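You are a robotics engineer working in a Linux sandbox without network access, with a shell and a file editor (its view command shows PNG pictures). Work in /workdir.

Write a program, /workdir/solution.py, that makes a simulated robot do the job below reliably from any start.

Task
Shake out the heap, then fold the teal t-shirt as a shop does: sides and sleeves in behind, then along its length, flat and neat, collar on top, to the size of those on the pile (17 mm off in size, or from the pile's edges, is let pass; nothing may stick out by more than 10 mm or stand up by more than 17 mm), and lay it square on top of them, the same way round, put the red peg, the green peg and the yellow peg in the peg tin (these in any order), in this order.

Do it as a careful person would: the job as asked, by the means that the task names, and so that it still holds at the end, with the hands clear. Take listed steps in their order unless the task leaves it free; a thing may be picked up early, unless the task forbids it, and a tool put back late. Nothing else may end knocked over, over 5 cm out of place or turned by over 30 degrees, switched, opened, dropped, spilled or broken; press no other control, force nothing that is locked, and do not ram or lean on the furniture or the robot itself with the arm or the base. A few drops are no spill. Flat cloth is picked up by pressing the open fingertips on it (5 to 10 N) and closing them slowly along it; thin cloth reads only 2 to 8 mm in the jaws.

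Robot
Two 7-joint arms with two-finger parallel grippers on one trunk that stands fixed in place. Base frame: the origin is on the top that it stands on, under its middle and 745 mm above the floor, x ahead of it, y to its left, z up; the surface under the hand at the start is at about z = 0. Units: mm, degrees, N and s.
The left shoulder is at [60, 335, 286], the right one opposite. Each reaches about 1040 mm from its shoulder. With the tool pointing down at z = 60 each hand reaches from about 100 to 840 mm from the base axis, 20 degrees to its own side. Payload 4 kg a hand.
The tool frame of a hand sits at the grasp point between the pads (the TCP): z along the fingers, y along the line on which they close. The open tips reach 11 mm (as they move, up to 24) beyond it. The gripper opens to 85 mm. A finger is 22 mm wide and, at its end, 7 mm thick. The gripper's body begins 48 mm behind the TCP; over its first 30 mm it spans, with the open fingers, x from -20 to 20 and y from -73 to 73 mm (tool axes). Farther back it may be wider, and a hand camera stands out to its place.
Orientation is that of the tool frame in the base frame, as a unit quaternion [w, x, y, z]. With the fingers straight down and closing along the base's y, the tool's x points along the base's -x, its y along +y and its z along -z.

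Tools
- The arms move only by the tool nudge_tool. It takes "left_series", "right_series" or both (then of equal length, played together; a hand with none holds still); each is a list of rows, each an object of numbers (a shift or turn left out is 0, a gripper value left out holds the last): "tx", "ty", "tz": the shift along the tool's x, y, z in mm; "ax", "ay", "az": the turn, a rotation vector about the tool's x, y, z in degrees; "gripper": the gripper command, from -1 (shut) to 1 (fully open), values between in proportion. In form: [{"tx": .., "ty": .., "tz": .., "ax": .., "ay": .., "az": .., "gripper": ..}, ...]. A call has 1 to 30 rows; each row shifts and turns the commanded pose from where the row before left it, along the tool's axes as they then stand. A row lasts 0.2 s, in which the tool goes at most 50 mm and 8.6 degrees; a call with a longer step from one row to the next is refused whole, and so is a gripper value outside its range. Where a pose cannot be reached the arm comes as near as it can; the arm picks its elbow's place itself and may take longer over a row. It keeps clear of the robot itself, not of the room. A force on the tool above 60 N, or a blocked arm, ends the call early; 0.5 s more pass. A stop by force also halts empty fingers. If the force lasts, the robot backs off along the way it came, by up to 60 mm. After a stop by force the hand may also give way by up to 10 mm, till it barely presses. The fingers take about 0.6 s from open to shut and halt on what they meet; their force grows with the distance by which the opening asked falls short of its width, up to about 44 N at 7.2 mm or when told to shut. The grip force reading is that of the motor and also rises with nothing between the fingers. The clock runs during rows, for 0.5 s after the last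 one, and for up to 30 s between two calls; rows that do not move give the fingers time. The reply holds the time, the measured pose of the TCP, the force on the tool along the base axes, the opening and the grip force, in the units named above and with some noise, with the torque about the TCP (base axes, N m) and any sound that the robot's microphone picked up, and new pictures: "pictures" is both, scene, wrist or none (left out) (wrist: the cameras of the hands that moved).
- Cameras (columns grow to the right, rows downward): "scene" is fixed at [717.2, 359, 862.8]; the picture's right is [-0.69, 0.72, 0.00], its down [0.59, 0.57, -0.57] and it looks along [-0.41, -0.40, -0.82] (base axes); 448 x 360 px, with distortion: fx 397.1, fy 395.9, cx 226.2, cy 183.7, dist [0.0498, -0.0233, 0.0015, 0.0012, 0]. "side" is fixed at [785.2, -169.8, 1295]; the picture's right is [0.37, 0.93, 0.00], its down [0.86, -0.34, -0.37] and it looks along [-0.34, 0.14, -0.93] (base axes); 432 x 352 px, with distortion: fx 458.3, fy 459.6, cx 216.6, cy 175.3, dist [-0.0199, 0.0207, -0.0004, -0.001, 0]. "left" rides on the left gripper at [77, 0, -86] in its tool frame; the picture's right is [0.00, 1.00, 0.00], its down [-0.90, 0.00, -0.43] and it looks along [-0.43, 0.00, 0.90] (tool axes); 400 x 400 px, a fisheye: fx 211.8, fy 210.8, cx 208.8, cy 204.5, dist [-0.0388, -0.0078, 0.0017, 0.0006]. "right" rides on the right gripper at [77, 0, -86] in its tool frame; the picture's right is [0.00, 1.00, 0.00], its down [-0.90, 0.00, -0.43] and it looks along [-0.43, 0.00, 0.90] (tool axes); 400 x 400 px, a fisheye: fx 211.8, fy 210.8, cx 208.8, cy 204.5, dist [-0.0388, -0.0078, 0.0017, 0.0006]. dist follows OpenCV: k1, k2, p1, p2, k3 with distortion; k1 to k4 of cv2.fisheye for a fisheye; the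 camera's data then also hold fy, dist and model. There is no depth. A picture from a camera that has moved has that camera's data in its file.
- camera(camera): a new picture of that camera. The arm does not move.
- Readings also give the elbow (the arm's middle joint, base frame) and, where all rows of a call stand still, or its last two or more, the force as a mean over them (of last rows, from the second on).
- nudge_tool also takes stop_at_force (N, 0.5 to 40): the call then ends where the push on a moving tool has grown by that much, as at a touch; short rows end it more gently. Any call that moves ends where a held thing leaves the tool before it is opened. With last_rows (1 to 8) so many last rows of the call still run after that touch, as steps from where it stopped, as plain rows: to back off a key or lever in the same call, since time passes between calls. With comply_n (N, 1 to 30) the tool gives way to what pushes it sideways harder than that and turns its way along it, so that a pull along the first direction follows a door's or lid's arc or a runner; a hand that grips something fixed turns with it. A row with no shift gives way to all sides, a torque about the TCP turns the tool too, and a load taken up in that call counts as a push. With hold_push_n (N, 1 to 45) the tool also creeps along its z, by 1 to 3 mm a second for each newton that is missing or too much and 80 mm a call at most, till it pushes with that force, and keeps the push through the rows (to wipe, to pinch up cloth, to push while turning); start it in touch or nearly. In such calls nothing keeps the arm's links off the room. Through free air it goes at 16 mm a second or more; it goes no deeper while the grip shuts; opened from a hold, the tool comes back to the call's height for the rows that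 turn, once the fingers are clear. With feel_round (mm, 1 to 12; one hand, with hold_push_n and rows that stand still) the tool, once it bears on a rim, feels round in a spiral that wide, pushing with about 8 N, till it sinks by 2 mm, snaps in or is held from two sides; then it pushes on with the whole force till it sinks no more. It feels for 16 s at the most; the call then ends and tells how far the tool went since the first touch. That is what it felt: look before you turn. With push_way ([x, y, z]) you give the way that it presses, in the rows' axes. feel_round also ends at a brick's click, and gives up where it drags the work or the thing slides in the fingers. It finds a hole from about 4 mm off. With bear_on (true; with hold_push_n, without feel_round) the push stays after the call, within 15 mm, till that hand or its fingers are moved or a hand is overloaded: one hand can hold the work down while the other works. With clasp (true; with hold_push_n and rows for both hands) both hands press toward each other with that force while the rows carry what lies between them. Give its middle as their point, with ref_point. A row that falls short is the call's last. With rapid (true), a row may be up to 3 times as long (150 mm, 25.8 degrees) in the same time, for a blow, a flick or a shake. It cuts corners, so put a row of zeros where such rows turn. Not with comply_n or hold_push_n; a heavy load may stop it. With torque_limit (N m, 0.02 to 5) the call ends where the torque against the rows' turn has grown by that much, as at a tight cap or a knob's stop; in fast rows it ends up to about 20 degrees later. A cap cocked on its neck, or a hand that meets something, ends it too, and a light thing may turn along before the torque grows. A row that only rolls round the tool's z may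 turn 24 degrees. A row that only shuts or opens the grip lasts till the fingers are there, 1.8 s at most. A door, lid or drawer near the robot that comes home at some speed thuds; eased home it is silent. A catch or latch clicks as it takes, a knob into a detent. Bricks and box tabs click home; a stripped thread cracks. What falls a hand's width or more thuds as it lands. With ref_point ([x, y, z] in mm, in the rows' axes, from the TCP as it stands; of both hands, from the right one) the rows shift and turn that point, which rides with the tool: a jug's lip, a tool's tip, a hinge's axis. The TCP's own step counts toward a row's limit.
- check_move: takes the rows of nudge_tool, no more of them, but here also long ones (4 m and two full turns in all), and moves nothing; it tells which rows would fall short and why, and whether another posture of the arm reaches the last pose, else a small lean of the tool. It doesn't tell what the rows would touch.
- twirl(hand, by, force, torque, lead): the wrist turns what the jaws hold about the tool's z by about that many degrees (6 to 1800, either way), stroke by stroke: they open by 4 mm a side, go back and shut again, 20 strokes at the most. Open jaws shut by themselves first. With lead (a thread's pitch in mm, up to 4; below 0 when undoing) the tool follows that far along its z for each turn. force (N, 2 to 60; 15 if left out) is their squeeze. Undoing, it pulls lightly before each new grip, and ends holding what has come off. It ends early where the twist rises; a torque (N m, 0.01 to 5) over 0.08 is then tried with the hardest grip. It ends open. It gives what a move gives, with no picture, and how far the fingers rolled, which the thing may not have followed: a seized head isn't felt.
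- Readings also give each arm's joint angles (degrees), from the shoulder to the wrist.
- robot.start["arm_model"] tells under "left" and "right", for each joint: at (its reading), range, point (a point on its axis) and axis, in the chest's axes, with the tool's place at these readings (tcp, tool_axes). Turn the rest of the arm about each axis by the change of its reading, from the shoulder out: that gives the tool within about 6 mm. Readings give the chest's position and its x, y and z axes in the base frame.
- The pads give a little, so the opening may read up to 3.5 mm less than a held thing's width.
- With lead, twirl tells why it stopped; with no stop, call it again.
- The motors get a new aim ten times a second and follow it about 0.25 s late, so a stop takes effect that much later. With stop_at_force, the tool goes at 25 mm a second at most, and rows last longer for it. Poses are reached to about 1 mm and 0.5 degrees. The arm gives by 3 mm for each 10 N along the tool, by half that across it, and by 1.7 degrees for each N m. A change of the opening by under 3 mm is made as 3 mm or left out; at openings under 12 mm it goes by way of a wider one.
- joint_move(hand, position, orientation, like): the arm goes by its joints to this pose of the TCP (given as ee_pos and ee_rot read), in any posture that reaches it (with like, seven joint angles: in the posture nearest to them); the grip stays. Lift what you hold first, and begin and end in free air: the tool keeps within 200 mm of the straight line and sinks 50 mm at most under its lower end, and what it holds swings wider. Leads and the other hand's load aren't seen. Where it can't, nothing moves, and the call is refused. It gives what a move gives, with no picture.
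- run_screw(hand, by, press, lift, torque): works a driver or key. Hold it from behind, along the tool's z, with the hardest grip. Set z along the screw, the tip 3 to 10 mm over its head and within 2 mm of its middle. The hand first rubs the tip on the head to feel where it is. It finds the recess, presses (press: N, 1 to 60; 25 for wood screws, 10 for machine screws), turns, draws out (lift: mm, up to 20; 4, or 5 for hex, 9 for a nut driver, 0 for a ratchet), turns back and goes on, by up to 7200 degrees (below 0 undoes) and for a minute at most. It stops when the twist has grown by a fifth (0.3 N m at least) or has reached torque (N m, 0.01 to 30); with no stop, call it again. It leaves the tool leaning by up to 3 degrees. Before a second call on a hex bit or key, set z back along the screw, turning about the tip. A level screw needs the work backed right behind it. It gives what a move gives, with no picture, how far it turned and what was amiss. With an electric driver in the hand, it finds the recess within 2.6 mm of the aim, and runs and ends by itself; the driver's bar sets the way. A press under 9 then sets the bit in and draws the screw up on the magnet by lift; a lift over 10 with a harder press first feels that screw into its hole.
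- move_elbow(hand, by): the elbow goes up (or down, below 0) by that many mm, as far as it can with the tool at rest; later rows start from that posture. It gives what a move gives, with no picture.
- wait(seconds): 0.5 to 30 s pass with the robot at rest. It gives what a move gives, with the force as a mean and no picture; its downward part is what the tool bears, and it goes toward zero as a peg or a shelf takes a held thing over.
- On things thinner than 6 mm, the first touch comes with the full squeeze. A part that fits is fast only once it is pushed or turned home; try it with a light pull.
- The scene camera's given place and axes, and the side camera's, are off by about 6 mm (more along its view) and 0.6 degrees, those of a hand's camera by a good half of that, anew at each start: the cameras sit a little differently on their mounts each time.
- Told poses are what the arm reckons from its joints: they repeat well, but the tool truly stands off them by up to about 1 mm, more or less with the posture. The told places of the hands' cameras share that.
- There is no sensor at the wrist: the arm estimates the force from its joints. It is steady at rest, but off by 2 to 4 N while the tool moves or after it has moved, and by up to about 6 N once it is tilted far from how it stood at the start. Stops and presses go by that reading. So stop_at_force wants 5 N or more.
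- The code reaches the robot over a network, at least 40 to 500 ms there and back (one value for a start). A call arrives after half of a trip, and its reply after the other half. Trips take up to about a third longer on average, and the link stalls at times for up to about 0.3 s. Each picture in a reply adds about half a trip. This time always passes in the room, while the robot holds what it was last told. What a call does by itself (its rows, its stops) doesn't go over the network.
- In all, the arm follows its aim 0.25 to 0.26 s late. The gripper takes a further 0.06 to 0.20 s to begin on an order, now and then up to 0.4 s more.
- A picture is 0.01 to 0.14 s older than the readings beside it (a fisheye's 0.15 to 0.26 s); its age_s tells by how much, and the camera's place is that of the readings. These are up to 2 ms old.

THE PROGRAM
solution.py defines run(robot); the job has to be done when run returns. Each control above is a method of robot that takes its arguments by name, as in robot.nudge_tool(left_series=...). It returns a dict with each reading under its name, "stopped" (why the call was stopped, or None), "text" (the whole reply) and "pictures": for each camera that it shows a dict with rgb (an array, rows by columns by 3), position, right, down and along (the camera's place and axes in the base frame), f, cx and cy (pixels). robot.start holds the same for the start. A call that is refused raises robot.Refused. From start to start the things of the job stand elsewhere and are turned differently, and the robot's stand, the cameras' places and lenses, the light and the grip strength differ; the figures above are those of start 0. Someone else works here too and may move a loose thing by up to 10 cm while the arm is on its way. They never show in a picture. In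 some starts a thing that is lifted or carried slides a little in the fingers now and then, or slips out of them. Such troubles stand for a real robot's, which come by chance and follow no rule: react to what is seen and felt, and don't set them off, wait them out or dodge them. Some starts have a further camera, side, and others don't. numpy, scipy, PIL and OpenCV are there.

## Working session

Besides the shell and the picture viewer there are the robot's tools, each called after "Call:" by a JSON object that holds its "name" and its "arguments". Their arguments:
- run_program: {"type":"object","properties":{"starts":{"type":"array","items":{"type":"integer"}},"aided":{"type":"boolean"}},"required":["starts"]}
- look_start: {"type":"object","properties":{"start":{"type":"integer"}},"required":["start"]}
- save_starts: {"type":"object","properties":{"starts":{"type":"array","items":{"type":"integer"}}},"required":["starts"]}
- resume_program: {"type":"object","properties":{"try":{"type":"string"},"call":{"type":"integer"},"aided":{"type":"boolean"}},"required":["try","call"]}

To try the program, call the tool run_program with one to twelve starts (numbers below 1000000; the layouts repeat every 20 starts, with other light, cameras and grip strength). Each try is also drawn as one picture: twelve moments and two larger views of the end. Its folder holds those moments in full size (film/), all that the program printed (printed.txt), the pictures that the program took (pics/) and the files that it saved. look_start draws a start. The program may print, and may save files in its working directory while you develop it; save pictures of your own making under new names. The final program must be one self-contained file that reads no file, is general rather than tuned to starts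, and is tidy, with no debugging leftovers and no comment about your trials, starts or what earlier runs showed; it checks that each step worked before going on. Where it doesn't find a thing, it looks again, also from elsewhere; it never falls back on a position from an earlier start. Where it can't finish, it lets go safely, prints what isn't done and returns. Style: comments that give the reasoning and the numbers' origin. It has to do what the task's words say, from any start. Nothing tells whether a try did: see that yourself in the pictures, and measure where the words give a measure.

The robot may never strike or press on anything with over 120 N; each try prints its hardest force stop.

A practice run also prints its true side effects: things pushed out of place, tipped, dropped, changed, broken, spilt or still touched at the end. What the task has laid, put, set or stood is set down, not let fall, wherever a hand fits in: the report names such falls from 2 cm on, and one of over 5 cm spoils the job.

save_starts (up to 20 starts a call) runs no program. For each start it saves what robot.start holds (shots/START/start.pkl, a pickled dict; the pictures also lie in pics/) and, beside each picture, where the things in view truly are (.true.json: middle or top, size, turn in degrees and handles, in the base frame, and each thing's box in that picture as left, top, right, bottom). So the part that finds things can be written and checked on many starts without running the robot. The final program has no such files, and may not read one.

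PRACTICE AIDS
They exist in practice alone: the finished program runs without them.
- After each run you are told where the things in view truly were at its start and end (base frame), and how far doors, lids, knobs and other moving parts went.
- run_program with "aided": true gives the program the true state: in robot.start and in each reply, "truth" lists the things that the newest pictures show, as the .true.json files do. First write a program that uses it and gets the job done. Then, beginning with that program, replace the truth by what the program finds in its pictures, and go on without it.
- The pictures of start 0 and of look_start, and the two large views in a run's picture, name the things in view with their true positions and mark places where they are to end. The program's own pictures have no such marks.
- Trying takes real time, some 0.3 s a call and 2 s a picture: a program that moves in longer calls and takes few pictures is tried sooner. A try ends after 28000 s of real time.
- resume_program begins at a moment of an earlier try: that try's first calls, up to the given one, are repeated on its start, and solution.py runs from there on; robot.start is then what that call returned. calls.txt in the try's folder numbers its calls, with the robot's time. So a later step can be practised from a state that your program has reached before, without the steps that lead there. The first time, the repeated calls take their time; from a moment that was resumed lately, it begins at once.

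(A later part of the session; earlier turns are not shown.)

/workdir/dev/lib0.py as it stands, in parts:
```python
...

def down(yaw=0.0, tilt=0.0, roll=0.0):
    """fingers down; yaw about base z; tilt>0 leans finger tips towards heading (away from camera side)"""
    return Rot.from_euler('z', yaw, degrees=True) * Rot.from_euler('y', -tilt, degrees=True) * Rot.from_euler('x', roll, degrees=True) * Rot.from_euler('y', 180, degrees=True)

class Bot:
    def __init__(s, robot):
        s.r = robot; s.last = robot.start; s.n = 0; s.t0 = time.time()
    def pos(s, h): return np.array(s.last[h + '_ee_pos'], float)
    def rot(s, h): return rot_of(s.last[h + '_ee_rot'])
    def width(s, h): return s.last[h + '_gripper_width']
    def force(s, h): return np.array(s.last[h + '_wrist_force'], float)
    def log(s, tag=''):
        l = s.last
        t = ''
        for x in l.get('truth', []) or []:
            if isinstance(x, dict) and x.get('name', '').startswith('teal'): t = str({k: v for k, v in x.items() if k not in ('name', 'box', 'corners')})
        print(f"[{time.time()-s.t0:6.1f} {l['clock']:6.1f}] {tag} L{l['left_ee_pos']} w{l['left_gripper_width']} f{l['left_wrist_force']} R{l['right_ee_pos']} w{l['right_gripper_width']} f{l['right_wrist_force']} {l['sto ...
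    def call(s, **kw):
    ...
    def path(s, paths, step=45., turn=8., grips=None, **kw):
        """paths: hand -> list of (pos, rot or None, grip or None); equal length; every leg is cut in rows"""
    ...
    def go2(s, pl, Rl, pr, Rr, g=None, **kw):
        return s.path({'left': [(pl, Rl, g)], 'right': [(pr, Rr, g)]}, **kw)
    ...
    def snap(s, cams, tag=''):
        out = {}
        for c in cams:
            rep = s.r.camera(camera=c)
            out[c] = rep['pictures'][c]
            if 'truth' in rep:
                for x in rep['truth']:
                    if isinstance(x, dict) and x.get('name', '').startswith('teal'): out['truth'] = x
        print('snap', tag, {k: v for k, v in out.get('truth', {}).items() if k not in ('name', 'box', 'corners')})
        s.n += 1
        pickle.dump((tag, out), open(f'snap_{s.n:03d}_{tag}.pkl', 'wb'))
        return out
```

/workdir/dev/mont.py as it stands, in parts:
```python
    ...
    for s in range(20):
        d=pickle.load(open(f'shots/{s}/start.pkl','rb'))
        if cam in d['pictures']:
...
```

View /workdir/runs/002_start3/film.png

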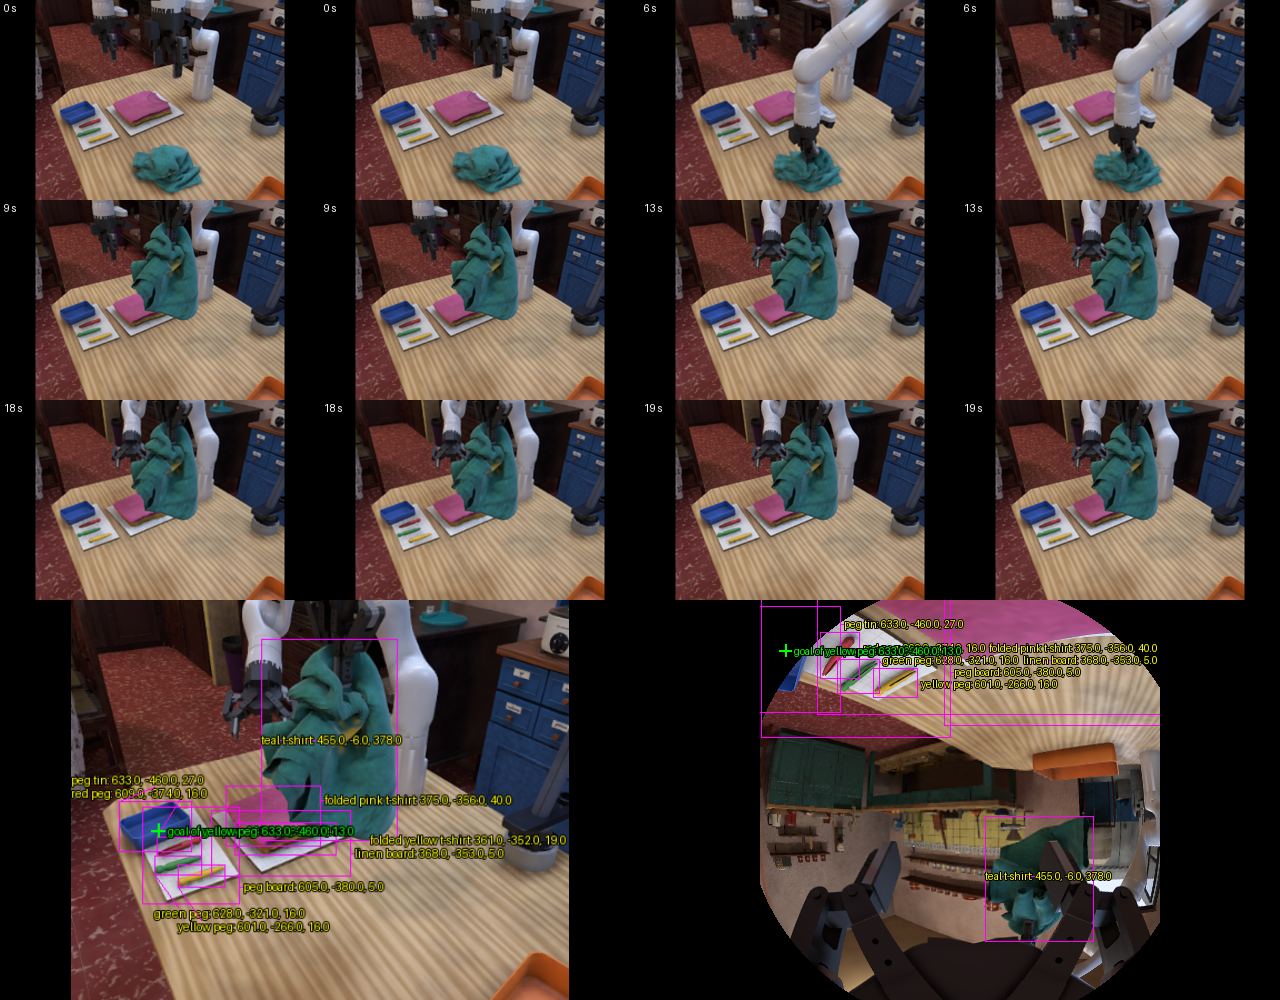

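```bash
cd /workdir; cat > dev/cam0.py <<'E'
import numpy as np, cv2
def project(pic, P):
    P = np.asarray(P, float)
    d = P - np.asarray(pic['position'])
    x, y, z = d @ np.asarray(pic['right']), d @ np.asarray(pic['down']), d @ np.asarray(pic['along'])
    k = list(pic.get('dist', [0] * 5))
    if pic.get('model') == 'fisheye':
        r = np.hypot(x, y) + 1e-9
        t = np.arctan2(r, z); t2 = t * t
        s = t * (1 + t2 * (k[0] + t2 * (k[1] + t2 * (k[2] + t2 * k[3])))) / r
        a, b = x * s, y * s; ok = t < 1.2
    else:
        ok = z > 1
        z = np.where(ok, z, 1); x, y = x / z, y / z; r2 = x * x + y * y
        ok = ok & (r2 < 1.2)
        s = 1 + r2 * (k[0] + r2 * (k[1] + r2 * k[4]))
        a = x * s + 2 * k[2] * x * y + k[3] * (r2 + 2 * x * x)
        b = y * s + k[2] * (r2 + 2 * y * y) + 2 * k[3] * x * y
    uv = np.stack([pic['f'] * a + pic['cx'], pic.get('fy', pic['f']) * b + pic['cy']], -1)
    uv[~ok] = -1000
    return uv
def ortho(pic, z=0, res=2., xr=(-150, 850), yr=(-800, 800)):
    xs = np.arange(xr[0], xr[1], res); ys = np.arange(yr[0], yr[1], res)
    X, Y = np.meshgrid(xs, ys, indexing='ij')
    uv = project(pic, np.stack([X, Y, np.full_like(X, z)], -1)).astype(np.float32)
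    return cv2.remap(pic['rgb'], uv[..., 0], uv[..., 1], cv2.INTER_CUBIC)
E
python3 - <<'E'
import sys; sys.path.insert(0,'dev')
from cam0 import *
import pickle
ims=[]
for s in range(20):
    d=pickle.load(open(f'shots/{s}/start.pkl','rb'))
    st=np.stack([ortho(d['pictures'][c],res=3.2).astype(float) for c in ['left','scene','side','right']])
    ok=st.max(-1)>50
    st[~ok]=np.nan
    im=np.nan_to_num(np.nanmedian(st,0)).astype(np.uint8)[...,::-1].copy()
    for x in range(-100,850,100): cv2.line(im,(0,int((x+150)/3.2)),(500,int((x+150)/3.2)),(255,255,255) if x else (0,0,255),1)
    for y in range(-800,800,100): cv2.line(im,(int((y+800)/3.2),0),(int((y+800)/3.2),400),(255,255,255) if y else (0,0,255),1)
    cv2.putText(im,str(s),(5,20),0,0.7,(0,255,255),2)
    ims.append(im)
cv2.imwrite('view/ortho.png',np.vstack([np.hstack(ims[i*4:i*4+4]) for i in range(5)]))
import glob
ims=[cv2.imread(f'runs/002_start3/pics/{n}.png') for n in ['002_left','007_scene','008_side','009_left']]
ims=[cv2.resize(i,(880,740),interpolation=cv2.INTER_CUBIC) for i in ims]
cv2.imwrite('view/a.png',np.vstack([np.hstack(ims[:2]),np.hstack(ims[2:])]))
E
```

```text
<stdin>:10: RuntimeWarning: All-NaN slice encountered
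```

View /workdir/view/ortho.png

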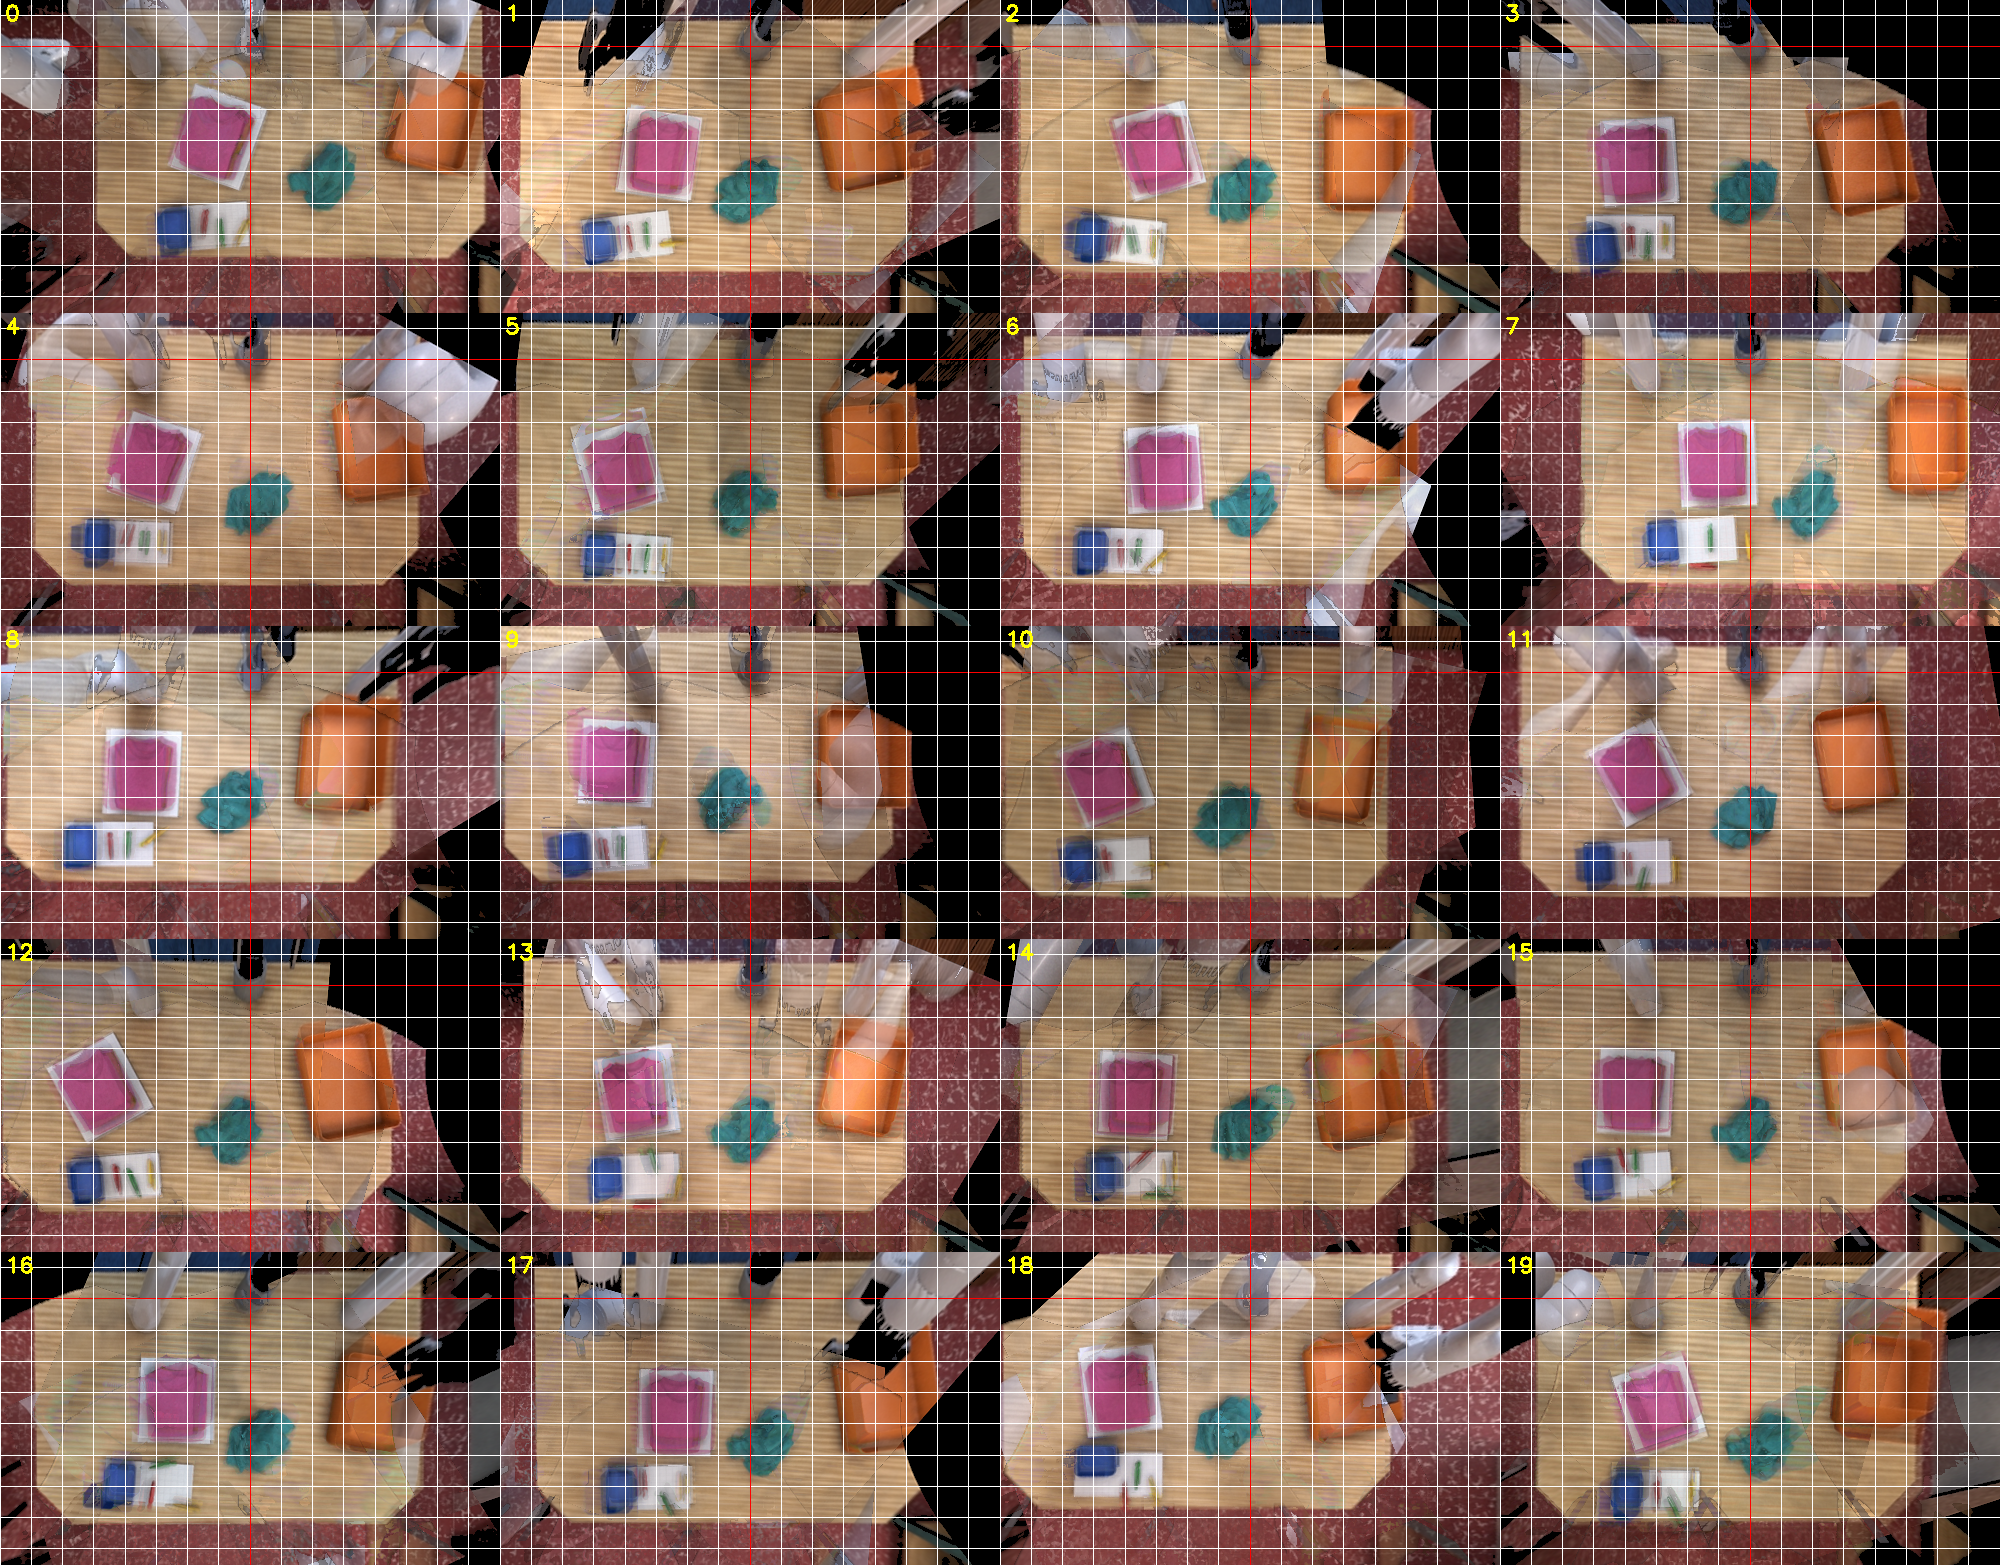

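View /workdir/view/a.png

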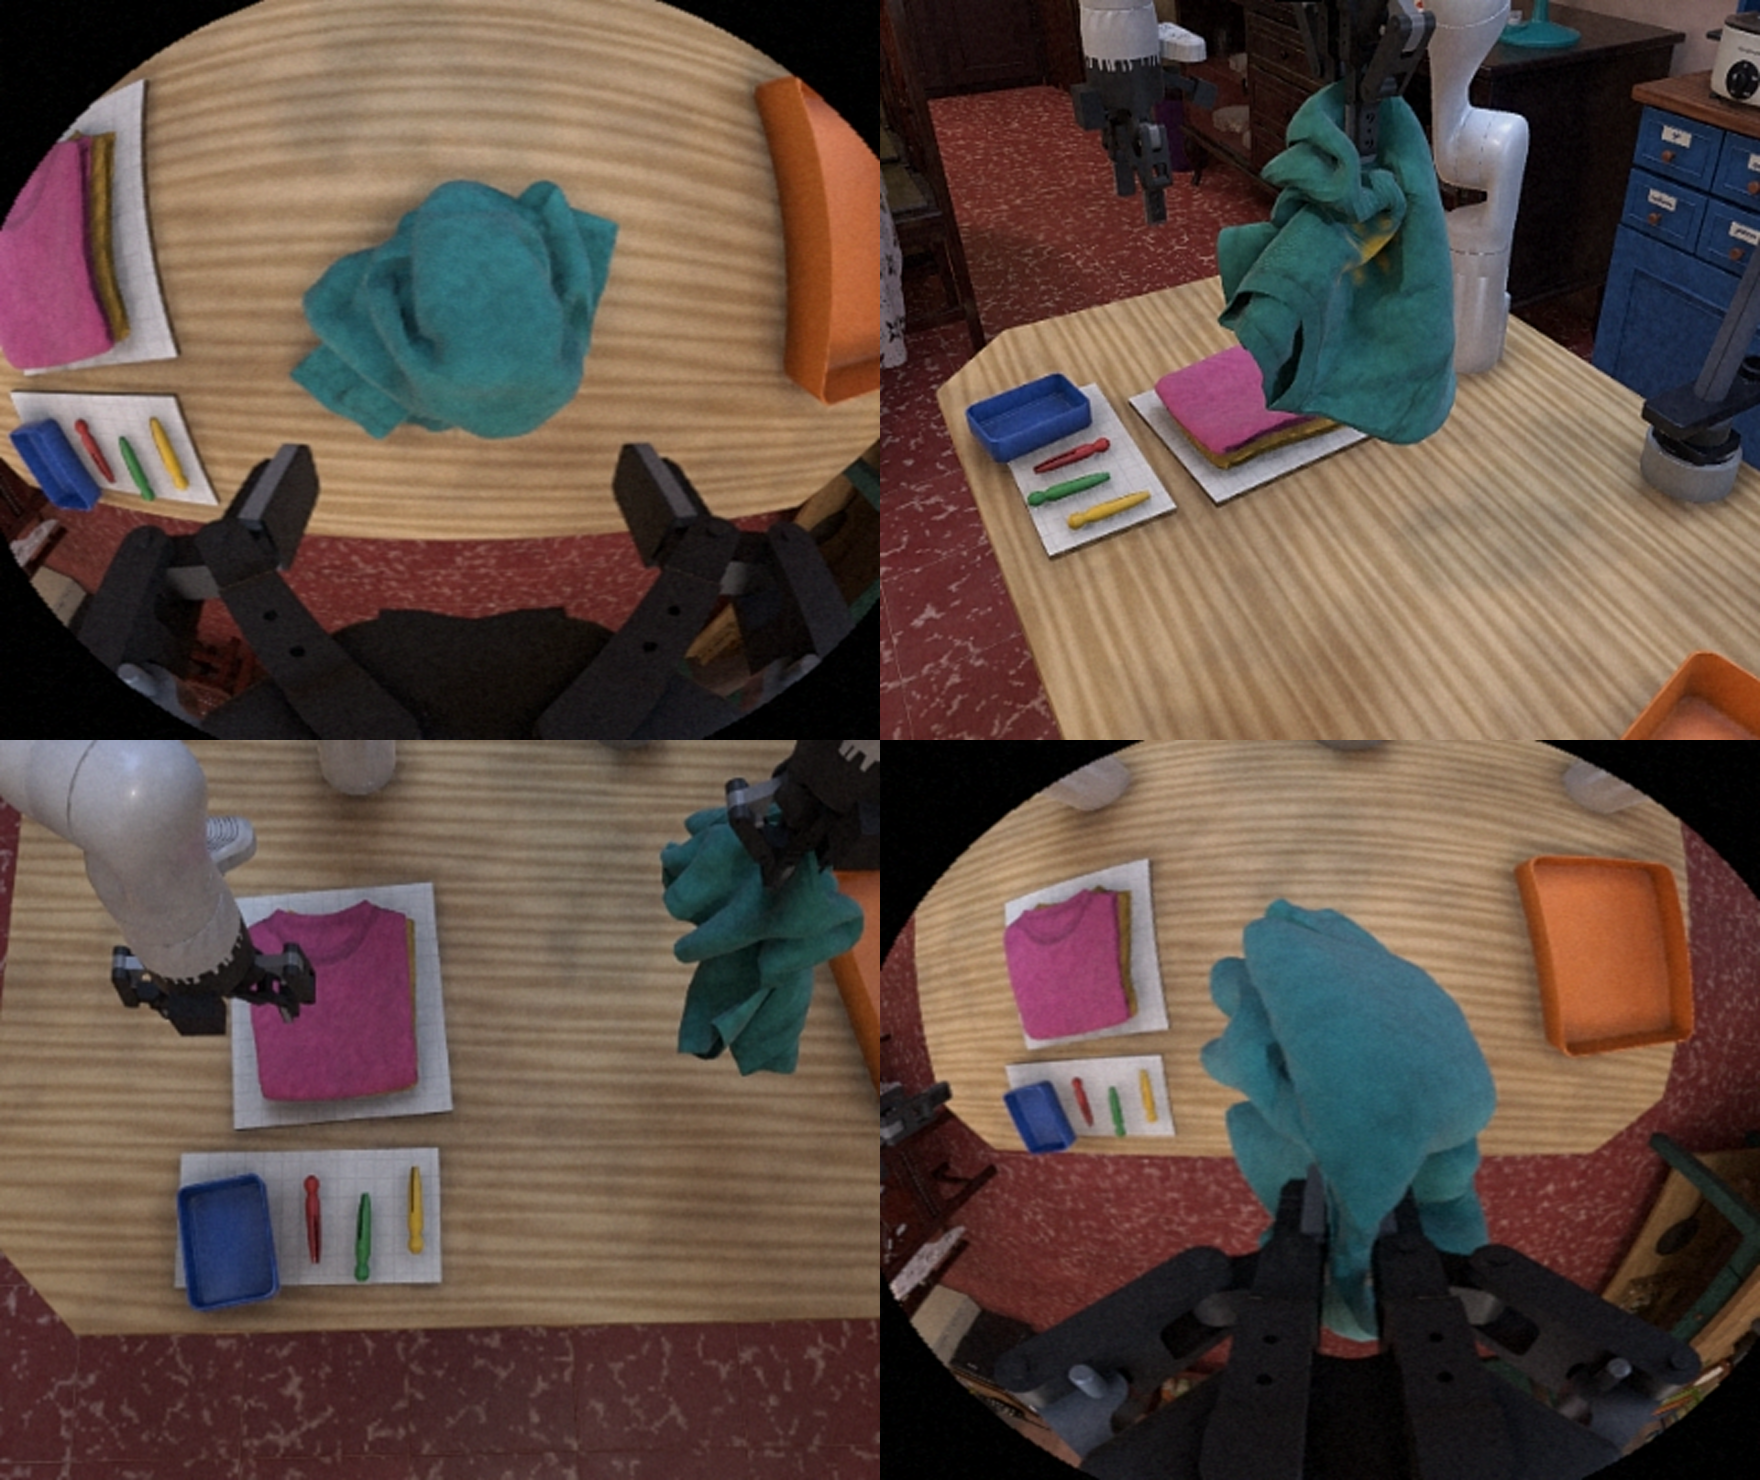

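```bash
cd /workdir; python3 - <<'E'
s=open('dev/lib0.py').read()
a=s.index('def down('); b=s.index('class Bot')
s=s[:a]+'''def down(heading=0.0, tilt=0.0, lean=None):
    """fingers down, camera on the side of heading; tips lean by tilt towards azimuth lean (default: heading)"""
    lean = heading if lean is None else lean
    ax = np.array([np.sin(np.radians(lean)), -np.cos(np.radians(lean)), 0])
    return Rot.from_rotvec(ax * tilt, degrees=True) * Rot.from_euler('z', heading, degrees=True) * Rot.from_euler('x', 180, degrees=True)
def quat(R):
    q = R.as_quat(); return [float(q[3]), float(q[0]), float(q[1]), float(q[2])]
def gcmd(w): return float(np.clip(w / 42.5 - 1, -1, 1))
def tip(w): return np.sqrt(57.15 ** 2 - (w / 2 - 5.3) ** 2) - 32.4
def unit(v): v = np.array(v, float); return v / (np.linalg.norm(v) + 1e-9)
def azim(v): return float(np.degrees(np.arctan2(v[1], v[0])))
def START(): return int(os.getcwd().split('start')[-1].split('_')[0])
def shirt(rep): return [x for x in rep['truth'] if x['name'].startswith('teal')][0]

'''+s[b:]
s=s.replace("""{l['stopped'] or ''} {t}")""","""j7 {l['left_joint angles'][6]} {l['right_joint angles'][6]} {l['stopped'] or ''} {t}")""")
open('dev/lib0.py','w').write(s)
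E
cat > dev/e2.py <<'E'
def run(robot):
    b = Bot(robot); S = START(); print('wall', time.time(), os.cpu_count())
    t = shirt(robot.start); c = np.array(t['centre']); oc = np.array(t['own_corners'])
    for h, sg in (('right', -1), ('left', 1)):
        b.last = robot.joint_move(hand=h, position=[400, c[1] + sg * 170, 260], orientation=quat(down(0)), like=[25, 25, 0, 95, 0, 65, 0]); b.log('home')
        print(b.last[h + '_joint angles'])
    ends = sorted(oc[2:], key=lambda p: -p[1])
    two = t['top_z'] < 114
    hands = ['left', 'right'] if two else ['left' if oc[2][1] > c[1] else 'right']
    pts = dict(zip(hands, ends if two else [oc[2]]))
    radial = S % 2 == 1
    W = 40
    P = {}; R = {}
    for h in hands:
        u = unit((pts[h] - c)[:2]); p = pts[h][:2] - u * (12 if radial else 18)
        hd = azim(u) + (90 if radial else 0)
        hd = (hd + 90) % 180 - 90 if radial else hd
        P[h] = p; R[h] = down(hd)
    b.path({h: [([*P[h], 150], R[h], gcmd(W)), ([*P[h], 45], R[h], None)] for h in hands}); b.log('above')
    b.path({h: [([*P[h], tip(W) + 1], R[h], None, 2)] for h in hands}); b.log('down')
    b.snap(hands, 'down')
    n = 3 if S < 3 else 6
    b.path({h: [([*P[h], tip(W) + 1 + 1.5 * (k + 1) / n], R[h], gcmd(W * (1 - (k + 1) / n))) for k in range(n)] + [([*P[h], tip(W) + 2.6], R[h], -1)] for h in hands}); b.log('shut')
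    b.snap(hands, 'shut')
    y0 = c[1]
    if two:
        RL, RR = down(0, 35, -45), down(0, 35, 45)
        b.path({'left': [([*P['left'], 100], R['left']), ([380, y0 + 190, 480], RL)], 'right': [([*P['right'], 100], R['right']), ([380, y0 - 190, 480], RR)]}); b.log('up')
        half = 190
        f0 = b.force('left') - b.force('right')
        for k in range(6):
            half += 15
            b.go2([380, y0 + half, 480], RL, [380, y0 - half, 480], RR); b.log('spread %d' % half)
            if abs((b.force('left') - b.force('right') - f0)[1]) > 10: break
        b.snap(['scene', 'side', 'left', 'right'], 'spread')
        half -= 12
        b.path({h: [([230, y0 + sg * half, 450], Rh), ([280, y0 + sg * half, 330], Rh), ([620, y0 + sg * half, 40], Rh), ([640, y0 + sg * half, 30], Rh)] for h, sg, Rh in (('left', 1, RL), ('right', -1, RR))}); b.log('laid')
        b.path({h: [([640, y0 + sg * half, 32], Rh, 0, 2), ([600, y0 + sg * (half + 40), 120], Rh, 1), ([420, y0 + sg * 170, 380], down(0))] for h, sg, Rh in (('left', 1, RL), ('right', -1, RR))}); b.log('off')
        b.snap(['scene', 'side', 'left', 'right'], 'flat')
    else:
        h = hands[0]; sg = 1 if h == 'left' else -1; o = 'right' if sg > 0 else 'left'
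        Rh = down(-sg * 45, 80)
        b.path({h: [([*P[h], 100], R[h]), ([400, y0, 720], Rh)], o: [(None,), ([400, y0 - sg * 330, 380], down(sg * 90, 60))]}); b.log('up')
        b.snap(['scene', 'side', 'left', 'right'], 'hang')
        b.path({h: [([400, y0, 620], Rh), ([400, y0, 620], Rh), ([400, y0, 740], Rh), ([400, y0, 740], Rh)] * 3}, step=140, rapid=True); b.log('shaken')
        b.snap(['scene', 'side', 'left', 'right'], 'shaken')
        b.path({h: [([600, y0, 560], Rh), ([280, y0, 200], down(-sg * 45, 30))], o: [(None,), ([550, y0 - sg * 150, 300], down(0))]}); b.log('dragged')
        b.snap(['scene', 'side', 'left', 'right'], 'dragged')
    print('wall', time.time())
E
cat dev/lib0.py dev/e2.py > solution.py
```

```text
(no output)
```

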